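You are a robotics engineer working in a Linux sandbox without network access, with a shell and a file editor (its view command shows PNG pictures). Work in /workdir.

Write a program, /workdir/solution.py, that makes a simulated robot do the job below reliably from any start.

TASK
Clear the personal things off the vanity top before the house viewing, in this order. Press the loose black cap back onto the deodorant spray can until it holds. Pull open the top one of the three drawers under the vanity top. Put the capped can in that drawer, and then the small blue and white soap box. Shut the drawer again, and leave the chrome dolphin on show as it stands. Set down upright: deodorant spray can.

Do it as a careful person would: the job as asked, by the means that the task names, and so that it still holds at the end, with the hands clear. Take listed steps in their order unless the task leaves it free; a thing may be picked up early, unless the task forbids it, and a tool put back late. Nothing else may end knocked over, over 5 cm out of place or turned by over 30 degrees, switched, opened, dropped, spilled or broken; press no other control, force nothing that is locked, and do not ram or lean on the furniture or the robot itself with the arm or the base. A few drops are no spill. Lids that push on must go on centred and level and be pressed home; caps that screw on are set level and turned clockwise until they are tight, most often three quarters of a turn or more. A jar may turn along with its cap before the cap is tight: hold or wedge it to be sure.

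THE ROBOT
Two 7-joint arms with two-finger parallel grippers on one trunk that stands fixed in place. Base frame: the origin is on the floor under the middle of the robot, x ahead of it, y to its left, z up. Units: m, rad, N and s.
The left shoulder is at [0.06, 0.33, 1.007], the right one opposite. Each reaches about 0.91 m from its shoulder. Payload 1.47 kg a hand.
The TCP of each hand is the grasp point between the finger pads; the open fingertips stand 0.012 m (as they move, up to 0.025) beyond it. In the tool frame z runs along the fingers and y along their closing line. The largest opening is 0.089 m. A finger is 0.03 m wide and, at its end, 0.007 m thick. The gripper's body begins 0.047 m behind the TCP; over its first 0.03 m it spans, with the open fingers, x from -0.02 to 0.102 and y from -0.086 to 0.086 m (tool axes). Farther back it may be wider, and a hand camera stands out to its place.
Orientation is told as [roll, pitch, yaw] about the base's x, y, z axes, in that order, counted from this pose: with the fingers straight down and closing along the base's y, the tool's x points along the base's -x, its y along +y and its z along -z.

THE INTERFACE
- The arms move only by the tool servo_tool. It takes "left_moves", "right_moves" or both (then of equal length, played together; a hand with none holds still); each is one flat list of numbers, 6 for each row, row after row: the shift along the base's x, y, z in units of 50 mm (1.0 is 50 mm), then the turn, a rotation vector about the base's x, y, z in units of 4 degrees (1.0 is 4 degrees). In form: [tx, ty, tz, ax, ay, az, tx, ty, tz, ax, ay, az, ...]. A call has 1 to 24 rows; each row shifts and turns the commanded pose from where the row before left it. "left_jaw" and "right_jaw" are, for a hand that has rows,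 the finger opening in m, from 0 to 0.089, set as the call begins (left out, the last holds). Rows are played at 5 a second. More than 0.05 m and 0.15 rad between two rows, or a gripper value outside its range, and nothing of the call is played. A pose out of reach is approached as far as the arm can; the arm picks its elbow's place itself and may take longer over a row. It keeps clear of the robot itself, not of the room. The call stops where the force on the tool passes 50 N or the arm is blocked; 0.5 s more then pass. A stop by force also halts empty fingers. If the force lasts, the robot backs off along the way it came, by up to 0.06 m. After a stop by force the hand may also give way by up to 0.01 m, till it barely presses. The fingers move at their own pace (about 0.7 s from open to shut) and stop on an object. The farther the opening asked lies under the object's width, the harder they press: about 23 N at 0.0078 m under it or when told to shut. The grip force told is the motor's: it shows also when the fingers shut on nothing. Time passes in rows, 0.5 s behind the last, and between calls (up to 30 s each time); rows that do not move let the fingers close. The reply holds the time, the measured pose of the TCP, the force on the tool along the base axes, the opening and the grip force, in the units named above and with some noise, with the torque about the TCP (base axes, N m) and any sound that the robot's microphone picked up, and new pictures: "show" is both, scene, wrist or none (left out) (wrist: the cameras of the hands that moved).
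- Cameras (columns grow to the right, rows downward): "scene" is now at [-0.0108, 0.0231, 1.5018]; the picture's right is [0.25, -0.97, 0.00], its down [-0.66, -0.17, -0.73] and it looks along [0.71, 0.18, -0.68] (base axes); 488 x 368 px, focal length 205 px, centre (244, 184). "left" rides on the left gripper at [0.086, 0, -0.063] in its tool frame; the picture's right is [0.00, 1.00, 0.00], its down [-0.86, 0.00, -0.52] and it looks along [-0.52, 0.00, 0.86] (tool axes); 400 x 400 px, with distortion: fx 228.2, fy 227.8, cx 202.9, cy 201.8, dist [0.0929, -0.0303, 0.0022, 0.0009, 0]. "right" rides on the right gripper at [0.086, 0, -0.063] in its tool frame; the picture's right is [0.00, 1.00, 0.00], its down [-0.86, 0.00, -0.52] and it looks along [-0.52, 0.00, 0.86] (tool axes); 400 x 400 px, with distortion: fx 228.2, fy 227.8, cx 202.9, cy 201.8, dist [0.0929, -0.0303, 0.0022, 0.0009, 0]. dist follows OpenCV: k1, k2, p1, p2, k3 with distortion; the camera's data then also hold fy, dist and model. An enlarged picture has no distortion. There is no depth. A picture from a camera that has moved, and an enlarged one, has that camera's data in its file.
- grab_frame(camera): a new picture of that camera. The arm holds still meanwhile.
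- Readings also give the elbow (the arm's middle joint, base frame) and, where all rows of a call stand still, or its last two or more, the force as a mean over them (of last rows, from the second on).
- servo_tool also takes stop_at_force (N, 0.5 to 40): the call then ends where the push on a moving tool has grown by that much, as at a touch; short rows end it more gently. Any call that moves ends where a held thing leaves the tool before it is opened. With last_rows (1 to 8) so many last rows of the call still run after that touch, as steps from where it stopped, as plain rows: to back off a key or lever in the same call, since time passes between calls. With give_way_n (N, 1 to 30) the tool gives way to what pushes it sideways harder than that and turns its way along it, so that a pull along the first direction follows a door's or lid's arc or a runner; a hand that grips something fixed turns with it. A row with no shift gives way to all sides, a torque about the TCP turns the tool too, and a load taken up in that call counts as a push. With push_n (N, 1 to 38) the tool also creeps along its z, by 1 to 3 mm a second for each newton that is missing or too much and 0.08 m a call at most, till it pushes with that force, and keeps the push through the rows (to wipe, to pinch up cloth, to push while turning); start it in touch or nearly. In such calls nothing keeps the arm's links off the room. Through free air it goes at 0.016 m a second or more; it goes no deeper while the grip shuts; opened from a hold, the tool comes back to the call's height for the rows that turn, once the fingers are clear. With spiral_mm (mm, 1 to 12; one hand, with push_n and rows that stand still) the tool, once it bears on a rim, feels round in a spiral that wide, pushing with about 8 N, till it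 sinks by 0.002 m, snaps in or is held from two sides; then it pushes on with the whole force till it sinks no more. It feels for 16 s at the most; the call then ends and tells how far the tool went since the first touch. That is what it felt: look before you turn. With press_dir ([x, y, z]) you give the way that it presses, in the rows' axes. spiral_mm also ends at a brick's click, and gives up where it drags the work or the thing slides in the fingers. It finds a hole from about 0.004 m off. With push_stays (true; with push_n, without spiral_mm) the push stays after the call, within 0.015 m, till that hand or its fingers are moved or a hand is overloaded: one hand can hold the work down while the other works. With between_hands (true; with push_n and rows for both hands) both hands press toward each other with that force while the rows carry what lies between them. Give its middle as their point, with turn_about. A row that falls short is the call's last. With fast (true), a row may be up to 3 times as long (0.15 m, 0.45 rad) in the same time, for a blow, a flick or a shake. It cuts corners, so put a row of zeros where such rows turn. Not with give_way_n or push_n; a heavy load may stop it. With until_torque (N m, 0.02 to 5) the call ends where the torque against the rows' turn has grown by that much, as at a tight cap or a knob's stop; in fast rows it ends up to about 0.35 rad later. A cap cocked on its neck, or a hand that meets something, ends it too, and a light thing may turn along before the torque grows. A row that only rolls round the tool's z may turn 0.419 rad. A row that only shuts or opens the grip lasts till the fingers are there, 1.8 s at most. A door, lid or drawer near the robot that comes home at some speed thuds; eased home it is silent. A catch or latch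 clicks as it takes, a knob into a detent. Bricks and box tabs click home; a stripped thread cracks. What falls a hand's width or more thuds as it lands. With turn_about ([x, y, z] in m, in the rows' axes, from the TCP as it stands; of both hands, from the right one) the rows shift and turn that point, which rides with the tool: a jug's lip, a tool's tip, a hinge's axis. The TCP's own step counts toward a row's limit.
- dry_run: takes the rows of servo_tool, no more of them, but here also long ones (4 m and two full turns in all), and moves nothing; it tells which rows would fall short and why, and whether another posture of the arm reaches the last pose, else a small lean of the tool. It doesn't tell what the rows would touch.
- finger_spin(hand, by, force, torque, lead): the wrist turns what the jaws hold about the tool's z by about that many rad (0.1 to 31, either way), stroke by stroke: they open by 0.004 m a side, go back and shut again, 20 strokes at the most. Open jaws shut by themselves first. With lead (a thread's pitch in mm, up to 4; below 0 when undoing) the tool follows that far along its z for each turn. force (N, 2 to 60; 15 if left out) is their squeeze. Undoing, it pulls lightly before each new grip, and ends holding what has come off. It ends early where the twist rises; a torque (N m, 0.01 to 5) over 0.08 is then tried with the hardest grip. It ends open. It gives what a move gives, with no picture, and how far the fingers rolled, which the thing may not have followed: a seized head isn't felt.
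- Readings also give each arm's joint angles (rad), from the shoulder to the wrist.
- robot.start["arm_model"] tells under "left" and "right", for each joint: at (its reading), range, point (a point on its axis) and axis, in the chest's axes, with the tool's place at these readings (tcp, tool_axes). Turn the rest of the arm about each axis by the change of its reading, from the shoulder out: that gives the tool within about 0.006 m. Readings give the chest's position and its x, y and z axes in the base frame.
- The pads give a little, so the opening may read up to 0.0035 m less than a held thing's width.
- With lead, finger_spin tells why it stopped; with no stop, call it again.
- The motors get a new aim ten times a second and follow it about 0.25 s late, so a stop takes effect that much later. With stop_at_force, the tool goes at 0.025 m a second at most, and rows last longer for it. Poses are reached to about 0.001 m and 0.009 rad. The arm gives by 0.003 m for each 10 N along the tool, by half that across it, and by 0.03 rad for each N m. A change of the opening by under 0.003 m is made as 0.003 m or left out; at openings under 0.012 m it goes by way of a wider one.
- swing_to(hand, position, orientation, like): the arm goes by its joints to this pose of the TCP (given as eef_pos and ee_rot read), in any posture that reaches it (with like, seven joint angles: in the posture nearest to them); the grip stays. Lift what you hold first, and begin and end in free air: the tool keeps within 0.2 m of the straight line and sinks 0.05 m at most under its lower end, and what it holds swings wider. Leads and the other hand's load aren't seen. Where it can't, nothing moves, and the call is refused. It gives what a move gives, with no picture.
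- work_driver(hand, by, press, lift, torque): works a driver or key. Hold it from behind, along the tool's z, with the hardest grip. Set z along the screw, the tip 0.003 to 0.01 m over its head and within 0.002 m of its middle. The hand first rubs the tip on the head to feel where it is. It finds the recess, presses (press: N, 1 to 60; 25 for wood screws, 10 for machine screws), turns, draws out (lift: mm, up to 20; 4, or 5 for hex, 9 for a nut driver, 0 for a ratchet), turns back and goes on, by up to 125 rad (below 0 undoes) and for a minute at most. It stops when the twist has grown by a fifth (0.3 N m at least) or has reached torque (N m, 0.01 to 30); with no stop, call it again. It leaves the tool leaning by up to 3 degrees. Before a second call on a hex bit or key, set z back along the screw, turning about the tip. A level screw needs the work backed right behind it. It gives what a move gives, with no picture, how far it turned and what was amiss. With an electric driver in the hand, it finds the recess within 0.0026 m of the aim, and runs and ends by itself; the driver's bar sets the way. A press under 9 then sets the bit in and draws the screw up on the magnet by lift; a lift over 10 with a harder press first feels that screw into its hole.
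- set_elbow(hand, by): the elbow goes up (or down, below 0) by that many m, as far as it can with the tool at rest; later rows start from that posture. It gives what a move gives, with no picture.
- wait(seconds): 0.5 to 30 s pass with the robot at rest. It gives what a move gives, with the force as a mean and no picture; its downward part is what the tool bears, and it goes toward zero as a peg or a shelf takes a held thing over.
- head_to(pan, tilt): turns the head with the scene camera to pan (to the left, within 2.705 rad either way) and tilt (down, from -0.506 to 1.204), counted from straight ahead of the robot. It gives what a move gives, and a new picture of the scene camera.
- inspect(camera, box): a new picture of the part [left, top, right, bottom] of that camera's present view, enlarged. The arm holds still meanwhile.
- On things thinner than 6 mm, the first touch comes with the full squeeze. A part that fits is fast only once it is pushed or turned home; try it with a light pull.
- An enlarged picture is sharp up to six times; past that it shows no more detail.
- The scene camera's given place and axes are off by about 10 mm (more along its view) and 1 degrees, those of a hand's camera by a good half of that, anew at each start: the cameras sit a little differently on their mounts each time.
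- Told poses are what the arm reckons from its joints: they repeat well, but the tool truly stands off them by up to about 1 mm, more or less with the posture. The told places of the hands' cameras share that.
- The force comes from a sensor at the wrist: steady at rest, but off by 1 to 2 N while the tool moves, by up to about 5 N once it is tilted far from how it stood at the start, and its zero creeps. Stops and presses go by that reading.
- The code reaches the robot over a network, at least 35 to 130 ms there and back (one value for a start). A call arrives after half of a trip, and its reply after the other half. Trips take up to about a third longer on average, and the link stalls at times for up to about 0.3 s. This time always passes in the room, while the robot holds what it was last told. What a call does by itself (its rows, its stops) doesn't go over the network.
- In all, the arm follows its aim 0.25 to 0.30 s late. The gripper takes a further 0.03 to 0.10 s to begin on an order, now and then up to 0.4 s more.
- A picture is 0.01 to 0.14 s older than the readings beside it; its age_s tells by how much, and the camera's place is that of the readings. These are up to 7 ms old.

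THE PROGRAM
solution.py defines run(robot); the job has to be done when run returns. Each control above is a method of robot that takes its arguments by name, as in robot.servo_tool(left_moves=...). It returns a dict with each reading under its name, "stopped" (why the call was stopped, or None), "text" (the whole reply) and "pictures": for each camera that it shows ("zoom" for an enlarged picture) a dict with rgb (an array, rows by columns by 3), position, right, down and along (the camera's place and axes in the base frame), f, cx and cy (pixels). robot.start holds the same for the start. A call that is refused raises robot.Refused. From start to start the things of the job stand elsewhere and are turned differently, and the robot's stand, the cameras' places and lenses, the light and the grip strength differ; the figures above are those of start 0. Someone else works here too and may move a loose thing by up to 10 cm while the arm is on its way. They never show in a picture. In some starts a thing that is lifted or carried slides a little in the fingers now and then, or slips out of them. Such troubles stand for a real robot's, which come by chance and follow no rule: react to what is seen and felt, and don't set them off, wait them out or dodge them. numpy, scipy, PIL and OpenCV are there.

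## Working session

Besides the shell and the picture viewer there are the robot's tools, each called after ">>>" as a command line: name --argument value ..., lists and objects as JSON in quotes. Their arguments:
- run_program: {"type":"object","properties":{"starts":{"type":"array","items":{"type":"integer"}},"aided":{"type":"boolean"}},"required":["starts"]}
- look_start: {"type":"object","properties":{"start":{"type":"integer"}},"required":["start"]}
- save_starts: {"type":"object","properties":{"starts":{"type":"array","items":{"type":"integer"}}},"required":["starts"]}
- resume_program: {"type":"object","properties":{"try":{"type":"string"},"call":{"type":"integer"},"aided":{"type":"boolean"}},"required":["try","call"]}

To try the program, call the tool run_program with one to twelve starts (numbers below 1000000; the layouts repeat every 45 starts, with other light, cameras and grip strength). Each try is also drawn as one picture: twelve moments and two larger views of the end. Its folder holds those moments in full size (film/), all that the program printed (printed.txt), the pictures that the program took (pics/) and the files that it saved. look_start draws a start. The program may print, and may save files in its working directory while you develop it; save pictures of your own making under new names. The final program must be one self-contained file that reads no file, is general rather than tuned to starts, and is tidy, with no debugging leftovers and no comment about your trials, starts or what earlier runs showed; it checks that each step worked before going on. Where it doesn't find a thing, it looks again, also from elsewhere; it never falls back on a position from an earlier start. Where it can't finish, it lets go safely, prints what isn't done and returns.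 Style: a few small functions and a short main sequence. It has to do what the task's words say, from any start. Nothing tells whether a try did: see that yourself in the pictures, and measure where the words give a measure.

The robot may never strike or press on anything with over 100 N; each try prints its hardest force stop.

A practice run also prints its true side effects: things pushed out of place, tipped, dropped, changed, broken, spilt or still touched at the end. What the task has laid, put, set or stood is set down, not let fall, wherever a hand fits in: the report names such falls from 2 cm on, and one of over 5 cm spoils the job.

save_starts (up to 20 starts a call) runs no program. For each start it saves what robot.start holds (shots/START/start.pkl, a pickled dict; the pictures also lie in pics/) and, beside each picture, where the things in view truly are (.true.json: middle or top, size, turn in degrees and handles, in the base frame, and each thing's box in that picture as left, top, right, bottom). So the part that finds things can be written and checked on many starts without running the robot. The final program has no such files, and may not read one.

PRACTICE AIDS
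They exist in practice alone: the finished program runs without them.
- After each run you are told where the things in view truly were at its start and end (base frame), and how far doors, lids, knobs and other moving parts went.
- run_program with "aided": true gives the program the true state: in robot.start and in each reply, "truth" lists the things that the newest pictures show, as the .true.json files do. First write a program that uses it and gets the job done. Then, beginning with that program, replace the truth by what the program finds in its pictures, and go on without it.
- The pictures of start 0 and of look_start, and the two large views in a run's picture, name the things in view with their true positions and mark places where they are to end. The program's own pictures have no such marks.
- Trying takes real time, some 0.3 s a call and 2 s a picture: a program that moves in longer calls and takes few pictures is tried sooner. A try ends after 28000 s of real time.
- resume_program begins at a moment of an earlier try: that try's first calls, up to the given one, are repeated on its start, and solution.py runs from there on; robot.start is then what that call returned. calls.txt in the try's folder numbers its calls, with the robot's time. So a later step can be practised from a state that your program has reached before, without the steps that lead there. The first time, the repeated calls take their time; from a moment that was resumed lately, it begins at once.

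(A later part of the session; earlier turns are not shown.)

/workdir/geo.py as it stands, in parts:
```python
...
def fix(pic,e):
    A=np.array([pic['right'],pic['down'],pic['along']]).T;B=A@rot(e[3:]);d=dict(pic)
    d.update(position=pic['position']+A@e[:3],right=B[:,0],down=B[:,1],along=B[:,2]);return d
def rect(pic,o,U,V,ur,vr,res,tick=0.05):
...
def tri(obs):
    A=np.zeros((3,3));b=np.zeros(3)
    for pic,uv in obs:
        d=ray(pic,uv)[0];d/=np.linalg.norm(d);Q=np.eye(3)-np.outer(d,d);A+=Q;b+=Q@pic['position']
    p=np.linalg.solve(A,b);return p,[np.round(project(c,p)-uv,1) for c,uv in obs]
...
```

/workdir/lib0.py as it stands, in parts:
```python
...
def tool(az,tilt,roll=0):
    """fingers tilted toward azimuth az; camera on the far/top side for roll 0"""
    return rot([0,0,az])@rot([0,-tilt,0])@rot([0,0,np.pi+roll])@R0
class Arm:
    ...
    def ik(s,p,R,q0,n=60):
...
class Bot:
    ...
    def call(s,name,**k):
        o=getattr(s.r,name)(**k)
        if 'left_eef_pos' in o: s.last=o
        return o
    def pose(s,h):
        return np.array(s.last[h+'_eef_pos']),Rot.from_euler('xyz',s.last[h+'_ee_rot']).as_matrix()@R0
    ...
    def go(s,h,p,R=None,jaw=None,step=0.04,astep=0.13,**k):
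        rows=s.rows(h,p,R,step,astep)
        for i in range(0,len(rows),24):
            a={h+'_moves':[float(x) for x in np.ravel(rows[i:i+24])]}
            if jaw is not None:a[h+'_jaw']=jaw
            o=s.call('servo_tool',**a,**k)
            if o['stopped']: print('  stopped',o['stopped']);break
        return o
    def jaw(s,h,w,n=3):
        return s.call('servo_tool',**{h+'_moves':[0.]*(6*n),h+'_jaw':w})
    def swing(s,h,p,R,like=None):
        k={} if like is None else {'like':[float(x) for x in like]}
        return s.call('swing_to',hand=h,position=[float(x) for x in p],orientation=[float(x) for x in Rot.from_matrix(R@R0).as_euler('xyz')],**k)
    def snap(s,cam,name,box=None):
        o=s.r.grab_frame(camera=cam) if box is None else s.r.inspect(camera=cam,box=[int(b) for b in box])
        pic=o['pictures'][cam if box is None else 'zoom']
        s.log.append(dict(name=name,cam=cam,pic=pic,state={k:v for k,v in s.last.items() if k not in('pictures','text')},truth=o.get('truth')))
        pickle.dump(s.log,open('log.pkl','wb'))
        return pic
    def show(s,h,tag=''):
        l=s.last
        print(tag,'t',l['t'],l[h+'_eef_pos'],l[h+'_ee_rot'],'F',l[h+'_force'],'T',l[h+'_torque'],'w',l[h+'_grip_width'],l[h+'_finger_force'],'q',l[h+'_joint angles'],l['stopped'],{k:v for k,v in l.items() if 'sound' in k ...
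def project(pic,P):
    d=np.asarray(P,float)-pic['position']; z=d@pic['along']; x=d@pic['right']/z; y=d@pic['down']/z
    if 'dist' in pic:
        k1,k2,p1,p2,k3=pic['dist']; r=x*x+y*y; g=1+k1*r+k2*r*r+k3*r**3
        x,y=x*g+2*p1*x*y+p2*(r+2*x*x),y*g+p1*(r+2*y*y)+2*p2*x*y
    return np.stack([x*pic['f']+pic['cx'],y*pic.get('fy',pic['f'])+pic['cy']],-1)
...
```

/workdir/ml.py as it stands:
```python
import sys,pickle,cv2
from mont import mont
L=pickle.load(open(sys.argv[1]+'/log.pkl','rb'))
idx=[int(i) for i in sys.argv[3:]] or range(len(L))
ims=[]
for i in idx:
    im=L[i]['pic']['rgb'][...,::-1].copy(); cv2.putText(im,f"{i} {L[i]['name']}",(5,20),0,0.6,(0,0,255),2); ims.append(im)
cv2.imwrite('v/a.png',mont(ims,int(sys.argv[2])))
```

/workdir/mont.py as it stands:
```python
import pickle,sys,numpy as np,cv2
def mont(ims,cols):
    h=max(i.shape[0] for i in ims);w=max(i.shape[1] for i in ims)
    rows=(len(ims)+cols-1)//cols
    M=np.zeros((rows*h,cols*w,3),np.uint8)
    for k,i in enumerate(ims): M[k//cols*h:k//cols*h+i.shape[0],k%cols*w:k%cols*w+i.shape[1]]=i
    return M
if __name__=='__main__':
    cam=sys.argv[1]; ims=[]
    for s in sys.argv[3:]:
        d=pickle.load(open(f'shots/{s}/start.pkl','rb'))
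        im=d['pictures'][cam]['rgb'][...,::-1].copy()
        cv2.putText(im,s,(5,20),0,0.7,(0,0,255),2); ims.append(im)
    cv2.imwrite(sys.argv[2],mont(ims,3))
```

View /workdir/v/a.png

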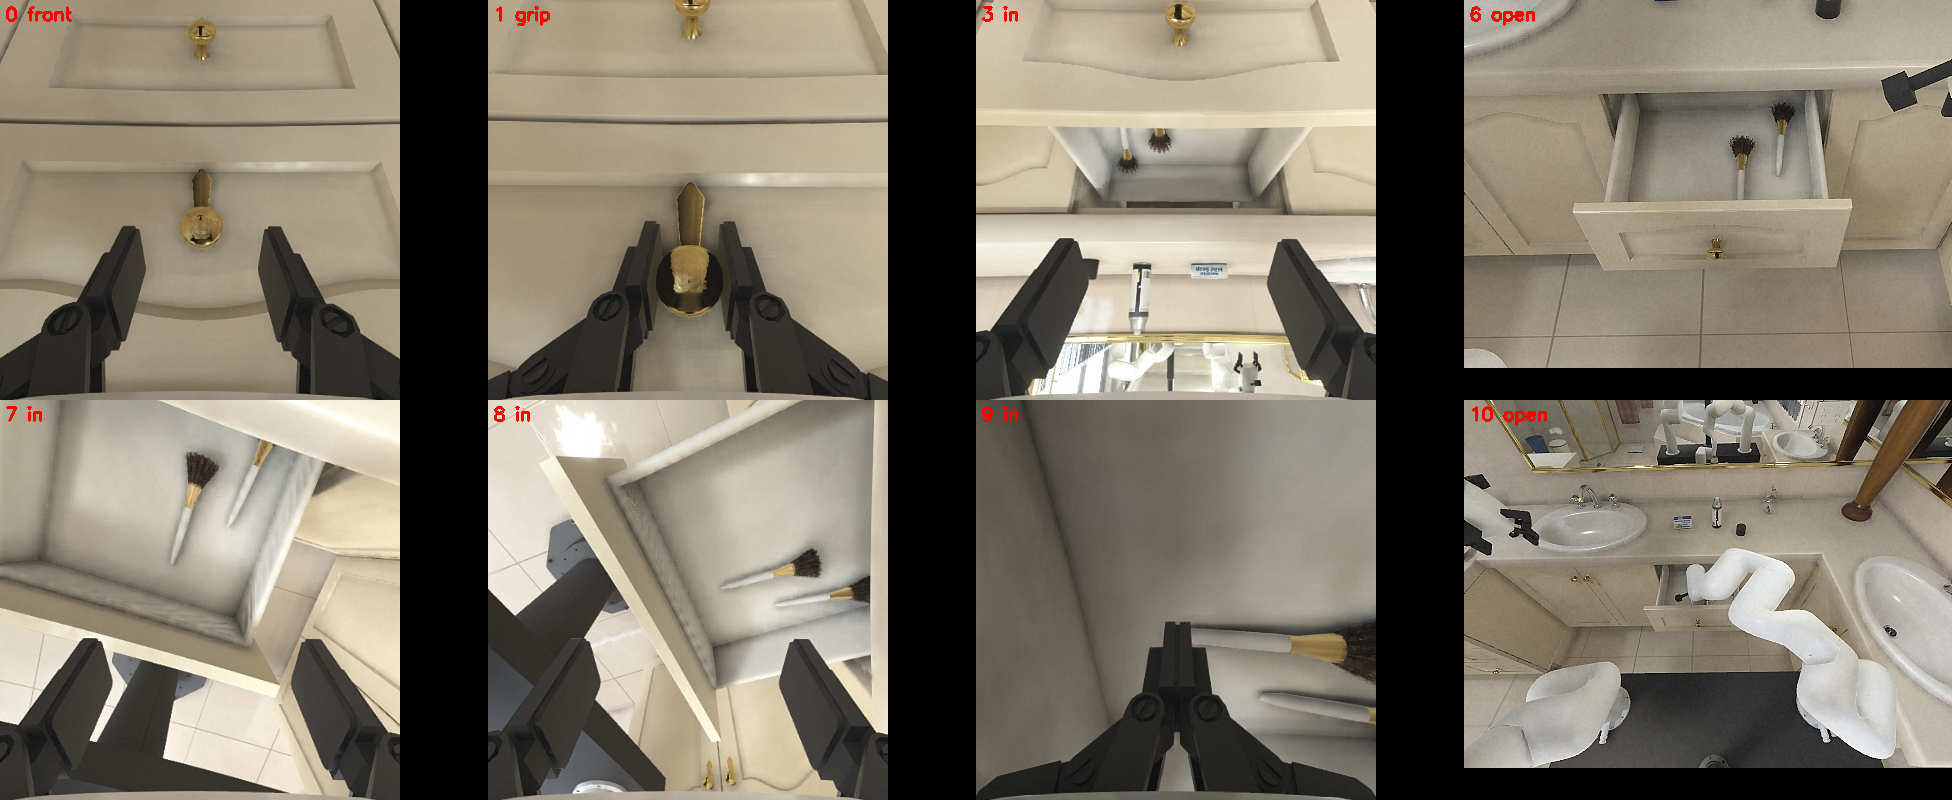

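```bash
cd /workdir; cat > t2.py <<'E'
from geo import *
L=pickle.load(open('runs/007_start0/log.pkl','rb'))
e=np.array([1,6.7,.2,-1.5,-3.5,-2.5])*1e-3
c7,c8,c3=fix(L[7]['pic'],e),fix(L[8]['pic'],e),fix(L[3]['pic'],e)
K=np.array([.374,.06,0])
def T(n,obs):
    p,r=tri(obs);print(n,(p-K).round(3),np.abs(r).max())
T('panel top outer right corner',[(c7,(277,297)),(c8,(718-488,741-400))])
T('box top inner right',[(c7,(246,238)),(c8,(714-488,684-400))])
T('floor right',[(c7,(234,212)),(c8,(711-488,651-400))])
T('floor left',[(c7,(45,161)),(c8,(645-488,498-400))])
a=rect(c8,[.374,.06,.79],[0,1,0],[1,0,0],(.28,-.28),(.3,-.05),.00125)
b=rect(c7,[.374,.06,.79],[0,1,0],[1,0,0],(.28,-.28),(.3,-.05),.00125)
c=rect(L[6]['pic'],[.374,.06,.79],[0,1,0],[1,0,0],(.28,-.28),(.3,-.05),.00125)
L5=pickle.load(open('runs/005_start0/log.pkl','rb'))
d=rect(L5[0]['pic'],[.632,.06,.85],[0,1,0],[1,0,0],(1.4,-1.3),(.6,-.6),.002,tick=.1)
cv2.imwrite('v/a.png',np.vstack([np.hstack([a,b,c])[:,:1344],d[:,:1344]]))
E
python3 t2.py
cat > solution.py <<'E'
import sys; sys.path.insert(0,'/workdir')
from lib0 import *
def zoom_at(b,cam,P,half,name):
    pic=b.r.grab_frame(camera=cam)['pictures'][cam]
    u,v=project(pic,P); return b.snap(cam,name,[u-half,v-half,u+half,v+half])
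def truth(b): 
    o=b.r.grab_frame(camera='scene')
    for t in o['truth']: 
        if 'foot_top_z' in t and 'soap' not in t['name']: print('   ',t)
def run(robot):
    b=Bot(robot)
    T={t['name']:t for t in robot.start['truth']}
    K=np.array(T['vanity top drawer']['handles'][0]);C=np.array(T['deodorant can']['centre']);Lid=K+[.148,-.21,.19]
    for h,sg in(('left',1),('right',-1)):
        arm=Arm(robot.start,h)
        p=np.array([0.45,sg*0.35,1.15]); R=tool(0,0.6)
        q,ok=arm.ik(p,R,[0,-0.3,0,1.7,0,1.0,0])
        o=b.swing(h,p,R,q)
    o=b.call('head_to',pan=0.0,tilt=0.75)
    h='right';pi=np.pi
    R=tool(0.3,0.9)
    b.go('left',[0.70,0.10,0.93],tool(-0.8,1.45)); b.show('left')
    zoom_at(b,'left',C+[0,0,0.045],50,'can'); zoom_at(b,'left',C,90,'can')
    b.go(h,Lid+[0,0,0.15],R); b.show(h)
    b.go(h,Lid+[0,0,0.012],R); b.show(h); b.snap(h,'at')
    b.jaw(h,0.0,3); b.show(h,'grip'); b.snap(h,'grip')
    b.go(h,Lid+[0,0,0.18],R); b.show(h); b.snap(h,'lift'); truth(b)
    b.go(h,np.r_[C[:2],1.05],R); b.show(h); b.snap(h,'over');zoom_at(b,'left',C+[0,0,0.07],60,'over')
    b.go(h,np.r_[C[:2],0.97],R,stop_at_force=3); b.show(h,'touch');zoom_at(b,'left',C+[0,0,0.07],60,'touch'); truth(b)
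    for f in (8,15,22,30):
        o=b.call('servo_tool',right_moves=[0.]*6*10,push_n=f,press_dir=[0,0,-1]); b.show(h,f'push{f}'); print(o['text'].split('head pan')[1][:300]);truth(b)
    zoom_at(b,'left',C+[0,0,0.07],60,'pressed')
    p,R=b.pose(h)
    b.go(h,p+[0,0,0.03]); b.show(h,'lift'); truth(b)
    b.go(h,p+[0,0,-0.01],stop_at_force=3); b.show(h,'down'); truth(b)
    b.jaw(h,0.089)
    b.go(h,p+[-0.05,-0.02,0.08]); b.show(h,'lift'); truth(b);zoom_at(b,'left',C+[0,0,0.045],50,'can');b.snap(h,'done')
E
```

```text
panel top outer right corner [ 0.032 -0.214  0.783] 3.7
box top inner right [ 0.048 -0.188  0.691] 2.4
floor right [ 0.058 -0.173  0.615] 4.6
floor left [0.058 0.157 0.624] 0.5
```

View /workdir/v/a.png

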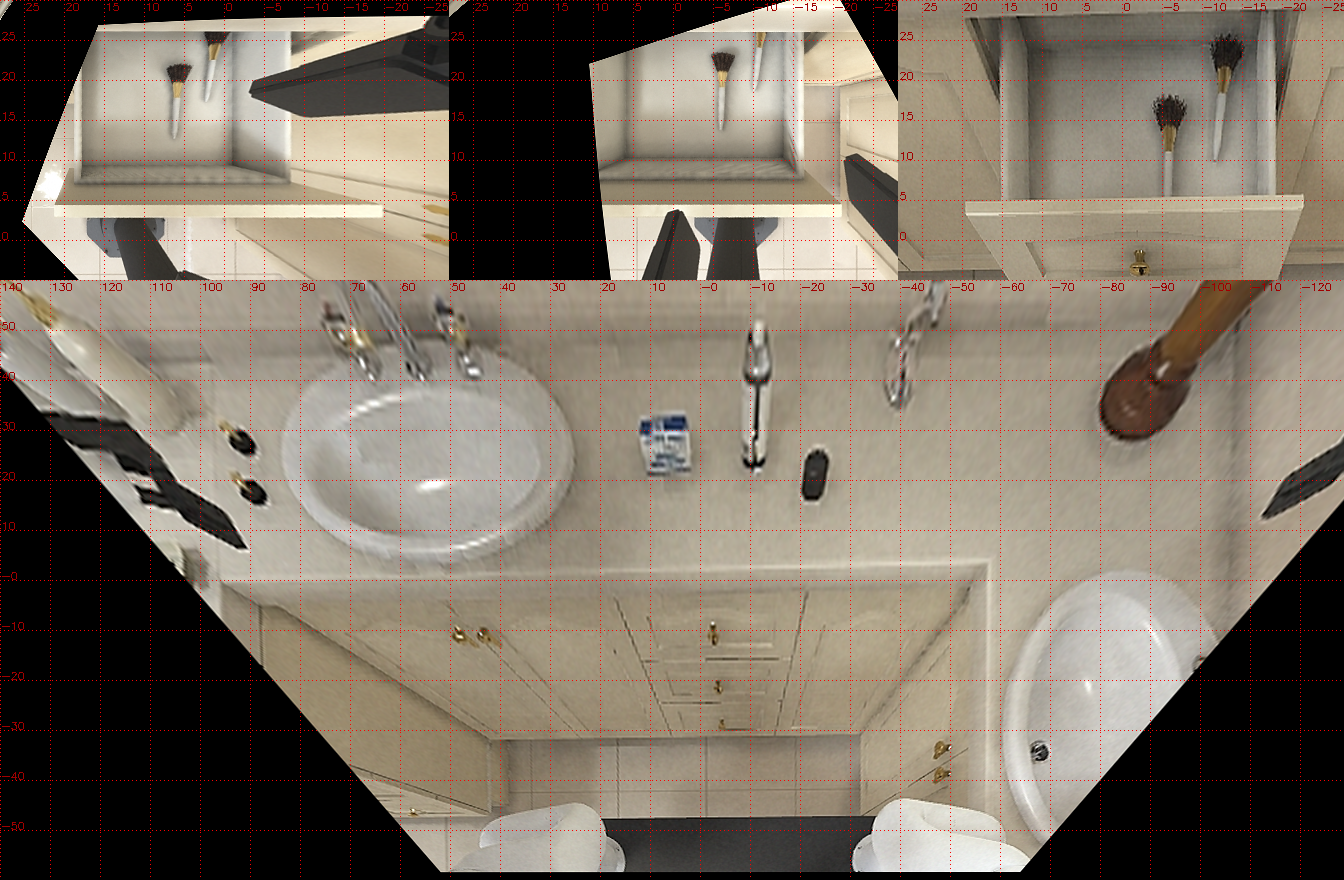

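>>> run_program --starts '[0]' --aided true

```text
start 0: the program crashed; ended at 21 s after 20 calls; force stops 0; side effects: deodorant/cap is still touched; picture: runs/008_start0/film.png
truly, at the start (base frame, m): deodorant can middle [0.84, -0.035, 0.927], turned 92.0 degrees; vanity top drawer middle [0.793, 0.06, 0.638], slid to 0.0 (shut 0.0, open 0.293); soap box middle [0.851, 0.136, 0.867], turned 96.0 degrees
truly, at the end (base frame, m): deodorant can middle [0.84, -0.035, 0.927], turned 92.0 degrees; vanity top drawer middle [0.793, 0.06, 0.638], slid to 0.0 (shut 0.0, open 0.293); soap box middle [0.851, 0.136, 0.867], turned 96.0 degrees; lid middle [0.841, -0.034, 1.04], turned -180.0 degrees; chrome dolphin middle [0.973, -0.32, 0.918], turned 180.0 degrees
truly, parts that move: vanity top drawer slides from 0 (shut) to 293 (open) mm: 0 at the start, 0 to 0 on the way, 0 at the end
-0.463, -1.093] None {}
 t 14.3 [0.7804, -0.1501, 1.0197] [-0.007, 0.892, -2.847] F [-0.5, -0.4, 1.3] T [0.0, 0.06, 0.0] w 0.0888 0.0 q [0.154, 0.461, 0.11, 1.714, 0.099, 0.079, -0.164] None {}
 t 15.9 [0.7793, -0.1499, 0.8817] [0.011, 0.901, -2.833] F [-0.7, 0.0, 0.6] T [-0.01, -0.01, -0.03] w 0.0888 0.0 q [0.131, 0.703, 0.147, 1.777, 0.077, -0.234, -0.19] None {}
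grip t 17.6 [0.7794, -0.15, 0.8817] [0.01, 0.902, -2.834] F [-0.6, -0.3, 0.4] T [0.02, -0.01, 0.0] w 0.0456 21.4 q [0.129, 0.705, 0.148, 1.777, 0.077, -0.236, -0.19] None {}
 t 19.3 [0.7797, -0.1501, 1.0497] [-0.003, 0.904, -2.843] F [-0.6, -0.2, 0.2] T [0.02, -0.03, -0.01] w 0.0456 22.2 q [0.154, 0.422, 0.108, 1.689, 0.091, 0.129, -0.152] None {}
    {'name': 'deodorant can', 'centre': [0.84, -0.035, 0.927], 'size': [0.048, 0.048, 0.154], 'yaw': 92.0, 'tilt': 0, 'foot_top_z': [0.85, 1.004]}
    {'name': 'lid', 'centre': [0.78, -0.15, 1.04], 'size': [0.048, 0.048, 0.043], 'yaw': -180.0, 'tilt': 0, 'foot_top_z': [1.018, 1.062]}
    {'name': 'chrome dolphin', 'centre': [0.973, -0.32, 0.918], 'size': [0.139, 0.064, 0.136], 'yaw': 180.0, 'tilt': 0, 'foot_top_z': [0.85, 0.986]}
 t 20.9 [0.8409, -0.0351, 1.0507] [0.009, 0.9, -2.835] F [-0.8, -0.5, 0.5] T [0.02, -0.01, 0.01] w 0.0456 22.5 q [0.422, 0.789, -0.091, 1.096, -0.023, 0.36, 0.103] None {}
Traceback (most recent call last):
  File "solution.py", line 28, in run
    b.go(h,np.r_[C[:2],1.05],R); b.show(h); b.snap(h,'over');zoom_at(b,'left',C+[0,0,0.07],60,'over')
                                                             ~~~~~~~^^^^^^^^^^^^^^^^^^^^^^^^^^^^^^^^^
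  File "solution.py", line 5, in zoom_at
    u,v=project(pic,P); return b.snap(cam,name,[u-half,v-half,u+half,v+half])
                               ~~~~~~^^^^^^^^^^^^^^^^^^^^^^^^^^^^^^^^^^^^^^^^
  File "/workdir/lib0.py", line 58, in snap
    o=s.r.grab_frame(camera=cam) if box is None else s.r.inspect(camera=cam,box=[int(b) for b in box])
                                                     ~~~~~~~~~~~^^^^^^^^^^^^^^^^^^^^^^^^^^^^^^^^^^^^^^
Refused: -4 is not a number from 0 to 400
```

```bash
cd /workdir; sed -i 's/u,v=project(pic,P); return/u,v=np.clip(project(pic,P),half,np.array(pic["rgb"].shape[1::-1])-half); return/; s/tool(-0.8,1.45)/tool(-0.8,1.75)/; s/\[0.70,0.10,0.93\]/[0.73,0.075,0.94]/' solution.py
```

```text
(no output)
```

>>> run_program --starts '[0]' --aided true

```text
start 0: the program ran to its end; ended at 43 s after 44 calls; force stops 0; side effects: none; picture: runs/009_start0/film.png
truly, at the start (base frame, m): deodorant can middle [0.84, -0.035, 0.927], turned 92.0 degrees; vanity top drawer middle [0.793, 0.06, 0.638], slid to 0.0 (shut 0.0, open 0.293); soap box middle [0.851, 0.136, 0.867], turned 96.0 degrees
truly, at the end (base frame, m): deodorant can middle [0.839, -0.035, 0.927], turned 97.0 degrees; vanity top drawer middle [0.793, 0.06, 0.638], slid to 0.0 (shut 0.0, open 0.293); soap box middle [0.851, 0.136, 0.867], turned 96.0 degrees; lid middle [0.84, -0.034, 0.994], turned -175.0 degrees; chrome dolphin middle [0.973, -0.32, 0.918], turned 180.0 degrees
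truly, parts that move: vanity top drawer slides from 0 (shut) to 293 (open) mm: 0 at the start, 0 to 0 on the way, 0 at the end
0, 'foot_top_z': [0.85, 1.004]}
    {'name': 'lid', 'centre': [0.841, -0.034, 0.994], 'size': [0.048, 0.048, 0.043], 'yaw': -175.0, 'tilt': 0, 'foot_top_z': [0.973, 1.016]}
    {'name': 'chrome dolphin', 'centre': [0.973, -0.32, 0.918], 'size': [0.139, 0.064, 0.136], 'yaw': 180.0, 'tilt': 0, 'foot_top_z': [0.85, 0.986]}
lift t 37.0 [0.8396, -0.0351, 0.9732] [0.005, 0.899, -2.836] F [-0.7, 0.0, -0.9] T [-0.02, -0.01, -0.03] w 0.0472 23.0 q [0.424, 0.852, -0.093, 1.211, -0.042, 0.185, 0.131] None {}
    {'name': 'deodorant can', 'centre': [0.838, -0.036, 0.933], 'size': [0.048, 0.048, 0.154], 'yaw': 97.0, 'tilt': 1, 'foot_top_z': [0.856, 1.011]}
    {'name': 'lid', 'centre': [0.84, -0.035, 1.0], 'size': [0.048, 0.048, 0.043], 'yaw': -175.0, 'tilt': 2, 'foot_top_z': [0.977, 1.022]}
    {'name': 'chrome dolphin', 'centre': [0.973, -0.32, 0.918], 'size': [0.139, 0.064, 0.136], 'yaw': 180.0, 'tilt': 0, 'foot_top_z': [0.85, 0.986]}
  stopped stopped in row 1 (right hand): the force on the tool changed by as much as was asked; the commanded pose now lies on the row's line, as far along as the tool got
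down t 38.5 [0.8414, -0.0335, 0.9677] [0.005, 0.904, -2.836] F [-0.8, -0.6, 0.6] T [0.06, -0.07, 0.03] w 0.0472 22.8 q [0.426, 0.867, -0.094, 1.204, -0.042, 0.169, 0.134] stopped in row 1 (right hand): the force on the tool changed by as much as was asked; the commanded pose now lies on the row's line, as far along as the tool got {}
    {'name': 'deodorant can', 'centre': [0.84, -0.034, 0.927], 'size': [0.048, 0.048, 0.154], 'yaw': 97.0, 'tilt': 1, 'foot_top_z': [0.85, 1.005]}
    {'name': 'lid', 'centre': [0.842, -0.034, 0.994], 'size': [0.048, 0.048, 0.043], 'yaw': -175.0, 'tilt': 2, 'foot_top_z': [0.972, 1.016]}
    {'name': 'chrome dolphin', 'centre': [0.973, -0.32, 0.918], 'size': [0.139, 0.064, 0.136], 'yaw': 180.0, 'tilt': 0, 'foot_top_z': [0.85, 0.986]}
lift t 42.2 [0.7921, -0.0538, 1.0429] [0.002, 0.896, -2.838] F [-0.7, -0.2, -0.4] T [0.03, -0.08, -0.01] w 0.0884 0.1 q [0.44, 0.572, -0.099, 1.473, -0.054, 0.206, 0.127] None {}
    {'name': 'deodorant can', 'centre': [0.839, -0.035, 0.927], 'size': [0.048, 0.048, 0.154], 'yaw': 97.0, 'tilt': 0, 'foot_top_z': [0.85, 1.004]}
    {'name': 'lid', 'centre': [0.84, -0.034, 0.994], 'size': [0.048, 0.048, 0.043], 'yaw': -175.0, 'tilt': 0, 'foot_top_z': [0.973, 1.015]}
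    {'name': 'chrome dolphin', 'centre': [0.973, -0.32, 0.918], 'size': [0.139, 0.064, 0.136], 'yaw': 180.0, 'tilt': 0, 'foot_top_z': [0.85, 0.986]}
```

```bash
cd /workdir; grep -v dolphin runs/009_start0/printed.txt | sed "s/'size': \[[^]]*\], //; s/ q \[[^]]*\]//" | cut -c1-230 | sed -n 8,36p; python3 ml.py runs/009_start0 4 0 1 3 5 6 7 8 9
```

```text
 t 21.1 [0.8405, -0.0357, 1.0503] [0.007, 0.901, -2.836] F [-0.9, -0.3, 0.8] T [0.0, 0.01, -0.01] w 0.0456 23.0 None {}
  stopped stopped in row 3 (right hand): the force on the tool changed by as much as was asked; the commanded pose now lies on the row's line, as far along as the tool got
touch t 24.3 [0.8398, -0.0349, 1.0045] [0.004, 0.902, -2.84] F [-0.8, -0.5, 1.1] T [0.01, 0.01, 0.0] w 0.0476 22.7 stopped in row 3 (right hand): the force on the tool changed by as much as was asked; the commanded pose now lies o
    {'name': 'deodorant can', 'centre': [0.84, -0.035, 0.927], 'yaw': 93.0, 'tilt': 0, 'foot_top_z': [0.85, 1.004]}
    {'name': 'lid', 'centre': [0.841, -0.035, 0.995], 'yaw': -180.0, 'tilt': 0, 'foot_top_z': [0.974, 1.017]}
push8 t 27.1 [0.8396, -0.0351, 1.0041] [0.002, 0.913, -2.84] F [-1.8, -0.8, 7.7] T [-0.02, 0.04, -0.02] w 0.0476 22.7 None {}
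, tilt: [-0.002, 0.752]
    {'name': 'deodorant can', 'centre': [0.84, -0.035, 0.927], 'yaw': 93.0, 'tilt': 0, 'foot_top_z': [0.85, 1.004]}
    {'name': 'lid', 'centre': [0.841, -0.035, 0.995], 'yaw': -180.0, 'tilt': 1, 'foot_top_z': [0.973, 1.017]}
push15 t 29.8 [0.8401, -0.035, 1.0027] [0.003, 0.918, -2.838] F [-3.7, -1.7, 14.8] T [-0.06, 0.12, -0.01] w 0.0476 23.2 None {}
, tilt: [-0.002, 0.752]
heard: snap
    {'name': 'deodorant can', 'centre': [0.841, -0.035, 0.927], 'yaw': 93.0, 'tilt': 0, 'foot_top_z': [0.85, 1.004]}
    {'name': 'lid', 'centre': [0.841, -0.035, 0.994], 'yaw': -179.0, 'tilt': 0, 'foot_top_z': [0.973, 1.016]}
push22 t 32.5 [0.8409, -0.0347, 1.0019] [0.005, 0.935, -2.838] F [-3.7, -2.0, 20.9] T [-0.07, -0.03, -0.06] w 0.0472 22.8 None {}
, tilt: [-0.002, 0.752]
    {'name': 'deodorant can', 'centre': [0.841, -0.035, 0.927], 'yaw': 94.0, 'tilt': 0, 'foot_top_z': [0.85, 1.004]}
    {'name': 'lid', 'centre': [0.842, -0.035, 0.994], 'yaw': -179.0, 'tilt': 0, 'foot_top_z': [0.972, 1.016]}
push30 t 35.2 [0.8418, -0.0338, 0.9675] [0.003, 0.933, -2.839] F [-1.4, -0.8, 19.3] T [-0.02, -0.01, -0.08] w 0.0472 22.4 None {}
, tilt: [-0.002, 0.752]
    {'name': 'deodorant can', 'centre': [0.841, -0.034, 0.927], 'yaw': 97.0, 'tilt': 0, 'foot_top_z': [0.85, 1.004]}
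    {'name': 'lid', 'centre': [0.841, -0.034, 0.994], 'yaw': -175.0, 'tilt': 0, 'foot_top_z': [0.973, 1.016]}
lift t 37.0 [0.8396, -0.0351, 0.9732] [0.005, 0.899, -2.836] F [-0.7, 0.0, -0.9] T [-0.02, -0.01, -0.03] w 0.0472 23.0 None {}
    {'name': 'deodorant can', 'centre': [0.838, -0.036, 0.933], 'yaw': 97.0, 'tilt': 1, 'foot_top_z': [0.856, 1.011]}
    {'name': 'lid', 'centre': [0.84, -0.035, 1.0], 'yaw': -175.0, 'tilt': 2, 'foot_top_z': [0.977, 1.022]}
  stopped stopped in row 1 (right hand): the force on the tool changed by as much as was asked; the commanded pose now lies on the row's line, as far along as the tool got
down t 38.5 [0.8414, -0.0335, 0.9677] [0.005, 0.904, -2.836] F [-0.8, -0.6, 0.6] T [0.06, -0.07, 0.03] w 0.0472 22.8 stopped in row 1 (right hand): the force on the tool changed by as much as was asked; the commanded pose now lies
    {'name': 'deodorant can', 'centre': [0.84, -0.034, 0.927], 'yaw': 97.0, 'tilt': 1, 'foot_top_z': [0.85, 1.005]}
    {'name': 'lid', 'centre': [0.842, -0.034, 0.994], 'yaw': -175.0, 'tilt': 2, 'foot_top_z': [0.972, 1.016]}
```

View /workdir/v/a.png

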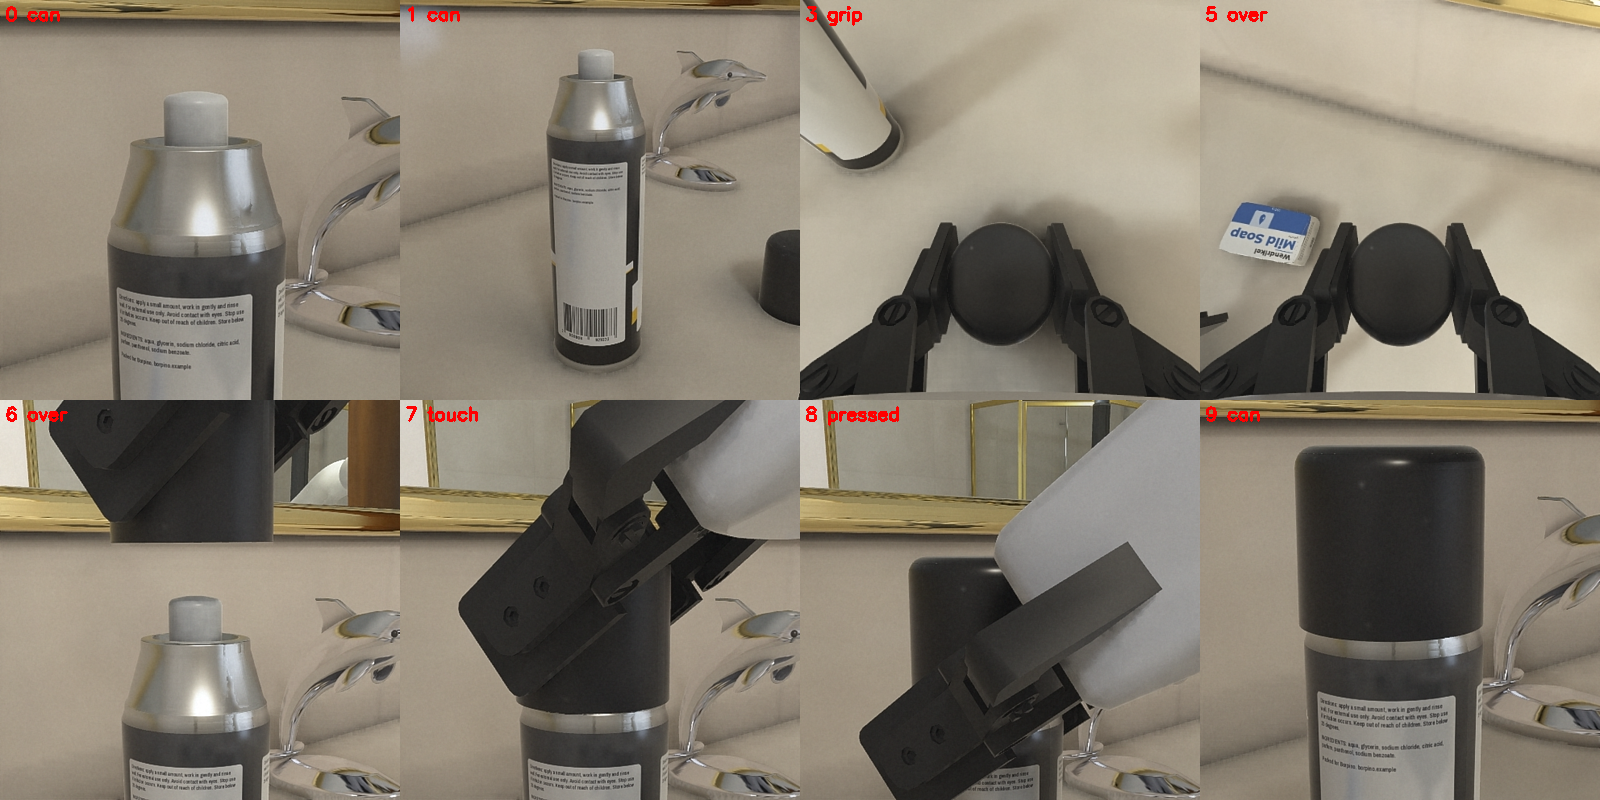

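```bash
cd /workdir
mkdir -p src; cat > src/a_base.py <<'E'
"""Cap the deodorant can, then put it and the soap box away in the vanity's top drawer.

Poses are 4 x 4 matrices in the base frame. The vanity's frame has its origin on the floor
under the top knob, x into the vanity and y to the left along it.
"""
from collections import namedtuple

import cv2
import numpy as np
from scipy.ndimage import map_coordinates
from scipy.optimize import least_squares
from scipy.spatial.transform import Rotation

HANDS = ("left", "right")
OPEN = 0.089

# Sizes of the furniture and of the things (m).
TOP_Z, FLOOR_Z, KNOB_Z = 0.85, 0.596, (0.68, 0.47, 0.26)
RADIUS, CAP_H, CAN_H, CAP_SEAT = 0.024, 0.043, 0.154, 0.123
SOAP = np.array([0.092, 0.062, 0.034])
DOLPHIN = np.array([0.139, 0.064, 0.136])


class Failed(Exception):
    """A step cannot be done."""


# ---------------------------------------------------------------- geometry

def shift(x=0.0, y=0.0, z=0.0):
    pose = np.eye(4)
    pose[:3, 3] = x, y, z
    return pose


def turn(x=0.0, y=0.0, z=0.0):
    pose = np.eye(4)
    pose[:3, :3] = cv2.Rodrigues(np.array([x, y, z], float))[0]
    return pose


def apply(pose, points):
    return np.asarray(points) @ pose[:3, :3].T + pose[:3, 3]


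def unit(v):
    return v / np.maximum(np.linalg.norm(v, axis=-1, keepdims=True), 1e-12)


def heading(v):
    return np.arctan2(v[1], v[0])


def gap(a, b):
    return np.linalg.norm(a[:3, 3] - b[:3, 3])


def difference(a, b):
    """Shift and rotation vector that lead from pose(s) a to pose(s) b."""
    rotation = b[..., :3, :3] @ np.swapaxes(a[..., :3, :3], -1, -2)
    return b[..., :3, 3] - a[..., :3, 3], Rotation.from_matrix(rotation).as_rotvec()


DOWN = turn(y=np.pi)


def aim(point, azimuth, tilt, roll=0.0):
    """Tool pose whose fingers lean from straight down toward azimuth; camera ahead at roll 0."""
    return shift(*point) @ turn(z=azimuth) @ turn(y=-tilt) @ turn(z=np.pi + roll) @ DOWN


def at_height(poses, z):
    """The pose(s), raised to z where they are lower."""
    poses = poses.copy()
    poses[..., 2, 3] = np.maximum(poses[..., 2, 3], z)
    return poses


E
cat > src/b_arm.py <<'E'
# ---------------------------------------------------------------- arm model

def hand_spheres(jaw):
    """Spheres [x, y, z, radius] in the tool frame that fill the hand at this opening."""
    y, reach = jaw / 2, 0.013 * np.sqrt(max(0.0, 1 - (jaw / OPEN) ** 2))
    side = [(0.008, y + 0.004, reach, 0.007), (-0.008, y + 0.004, reach, 0.007),
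            (0.006, y + 0.005, reach - 0.018, 0.009), (-0.006, y + 0.005, reach - 0.018, 0.009),
            (0, y + 0.012, reach - 0.036, 0.012), (0, y + 0.028, reach - 0.052, 0.014),
            (0, y / 2 + 0.034, -0.072, 0.014), (0, 0.026, -0.07, 0.024), (0, 0.02, -0.1, 0.033)]
    middle = [(0, 0, -0.07, 0.024), (0, 0, -0.13, 0.04), (0, 0, -0.165, 0.041),
              (0, 0, -0.205, 0.045), (0, 0, -0.245, 0.045),
              (0.088, 0, -0.066, 0.021), (0.062, 0, -0.085, 0.012)]
    return np.array(side + [(a, -b, c, r) for a, b, c, r in side] + middle)


class Arm:
    """Kinematics of one arm, for many postures at once."""

    def __init__(self, start, hand):
        model, chest = start["arm_model"][hand], np.array(start["chest axes"]).T
        self.rest, self.limits = np.array(model["at"]), np.array(model["range"])
        self.points = np.array(model["point"]) @ chest.T + start["chest position"]
        self.axes = unit(np.array(model["axis"]) @ chest.T)
        self.tool = shift(*(chest @ model["tcp"] + start["chest position"]))
        self.tool[:3, :3] = Rotation.from_matrix(chest @ np.array(model["tool_axes"]).T).as_matrix()
        self.twists = np.zeros((7, 4, 4))
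        self.twists[:, :3, :3] = np.cross(np.eye(3), self.axes[:, None])
        self.twists[:, :3, 3] = np.cross(self.points, self.axes)
        self.shoulder, self.sign = self.points[0], np.sign(self.axes[0, 2])
        _, _, upper, elbow, wrist, _, _ = self.points
        along = self.axes[4] * np.sign(self.axes[4] @ (wrist - elbow))
        side = self.axes[5]
        self.spheres = [(1, (upper + self.shoulder) / 2, 0.07), (2, upper, 0.06), (3, elbow, 0.085),
                        (3, wrist - 0.3 * along, 0.06), (3, wrist - 0.24 * along, 0.052),
                        (4, wrist - 0.18 * along, 0.052), (4, wrist - 0.12 * along + 0.035 * side, 0.05),
                        (4, wrist - 0.06 * along + 0.06 * side, 0.046), (4, wrist + 0.06 * side, 0.048),
                        (5, wrist, 0.05)]

    def links(self, q):
        """How each link has moved from rest, and the tool's pose."""
        moves, total = [], np.eye(4)
        for twist, angle in zip(self.twists, (q - self.rest).T[:, :, None, None]):
            total = total @ (np.eye(4) + np.sin(angle) * twist + (1 - np.cos(angle)) * (twist @ twist))
            moves.append(total)
        return np.stack(moves, 1), total @ self.tool

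    def solve(self, q, goal, rounds):
        """Least joint motion toward the goal poses, as the servo does it. Returns q and its miss."""
        for left in range(rounds, -1, -1):
            moves, tool = self.links(q)
            offset, rotation = difference(tool, goal)
            error = np.hstack([offset, 0.3 * rotation])
            if left:
                axes = np.einsum("nkij,kj->nki", moves[..., :3, :3], self.axes)
                points = np.einsum("nkij,kj->nki", moves[..., :3, :3], self.points) + moves[..., :3, 3]
                jac = np.concatenate([np.cross(axes, tool[:, None, :3, 3] - points), 0.3 * axes], 2)
                square = jac.transpose(0, 2, 1) @ jac + 1e-4 * np.eye(6)
                step = (jac @ np.linalg.solve(square, error[..., None]))[..., 0]
                q = q + step * np.minimum(1, 0.4 / (np.abs(step).max(1, keepdims=True) + 1e-9))
        return q, np.linalg.norm(error, axis=1)

    def posture(self, goal, swivel=0.0):
        """Elbow-up postures for the goal poses."""
        wrist = goal[:, :3, 3] - 0.25 * goal[:, :3, 2] - self.shoulder
        q = np.tile([0, 0.3, 0, 1.7, 0, 0.8, 0], (len(goal), 1))
        q[:, 0] = self.sign * np.arctan2(wrist[:, 1], wrist[:, 0]) - 0.7 * swivel
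        q[:, 2] = swivel
        moves, tool = self.links(q)
        roll = (difference(tool, goal)[1] * (moves[:, 6, :3, :3] @ self.axes[6])).sum(1)
        q[:, 6] += roll
        q, miss = self.solve(q, goal, 18)
        q[:, ::2] = (q[:, ::2] + np.pi) % (2 * np.pi) - np.pi
        return q, miss

    def body(self, q, jaw, load=None):
        """Centres and radii of the spheres that fill the arm, the hand and its load."""
        moves, tool = self.links(q)
        local = np.broadcast_to(hand_spheres(jaw), (len(q),) + hand_spheres(jaw).shape)
        if load is not None:
            local = np.concatenate([local, load], 1)
        arm = np.stack([moves[:, k, :3, :3] @ p + moves[:, k, :3, 3] for k, p, _ in self.spheres], 1)
        hand = local[..., :3] @ tool[:, :3, :3].transpose(0, 2, 1) + tool[:, None, :3, 3]
        radii = np.concatenate([[r for _, _, r in self.spheres], local[0, :, 3]])
        return np.concatenate([arm, hand], 1), radii


E
cat > t3.py <<'E'
exec(open('src/a_base.py').read()+open('src/b_arm.py').read())
import pickle
from lib0 import project
from mont import mont
ims=[]
def draw(pic,S,st):
    im=cv2.resize(pic['rgb'][...,::-1],None,fx=1.5,fy=1.5,interpolation=cv2.INTER_CUBIC)
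    for h in HANDS:
        P,r=Arm(S,h).body(np.array([st[h+'_joint angles']]),st[h+'_grip_width'])
        for p,rr in zip(P[0],r):
            d=p-pic['position']
            if d@pic['along']<rr+.03: continue
            a=unit(np.cross(d,[0,0,1.]));b=unit(np.cross(d,a));t=np.linspace(0,6.28,20)[:,None]
            cv2.polylines(im,[(project(pic,p+rr*(a*np.cos(t)+b*np.sin(t)))*1.5).astype(np.int32)],True,(0,0,255),1)
    ims.append(im)
for s in(1,28):
    S=pickle.load(open(f'shots/{s}/start.pkl','rb'));draw(S['pictures']['scene'],S,S)
S=pickle.load(open(f'shots/0/start.pkl','rb'))
L=pickle.load(open('runs/007_start0/log.pkl','rb'));draw(L[10]['pic'],S,L[10]['state'])
L=pickle.load(open('runs/006_start0/log.pkl','rb'));draw(L[10]['pic'],S,L[10]['state'])
cv2.imwrite('v/a.png',mont(ims,2))
E
python3 t3.py; grep -E "^\[|joint" runs/005_start0/printed.txt | cut -c1-150 | sed -n 2,8p
```

```text
[-0.19867199 -0.63488772 -0.33834431  1.9771532  -0.13908573  1.47439829
left_joint angles: [-0.182, -0.637, -0.349, 1.976, -0.145, 1.478, -0.204]
right_joint angles: [1.166, -0.489, -0.449, 1.887, -0.208, 1.698, -2.403]
[-0.19832586 -0.63439997 -0.33759073  1.97721799 -0.13862464  1.47390841
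left_joint angles: [-0.18, -0.637, -0.349, 1.976, -0.147, 1.478, -0.206]
right_joint angles: [-0.194, -0.634, -0.34, 1.976, -0.141, 1.477, -0.208]
dict_keys(['stopped', 'text', 't', 'left_eef_pos', 'left_ee_rot', 'left_force', 'left_torque', 'left_grip_width', 'left_finger_force', 'left_joint ang
```

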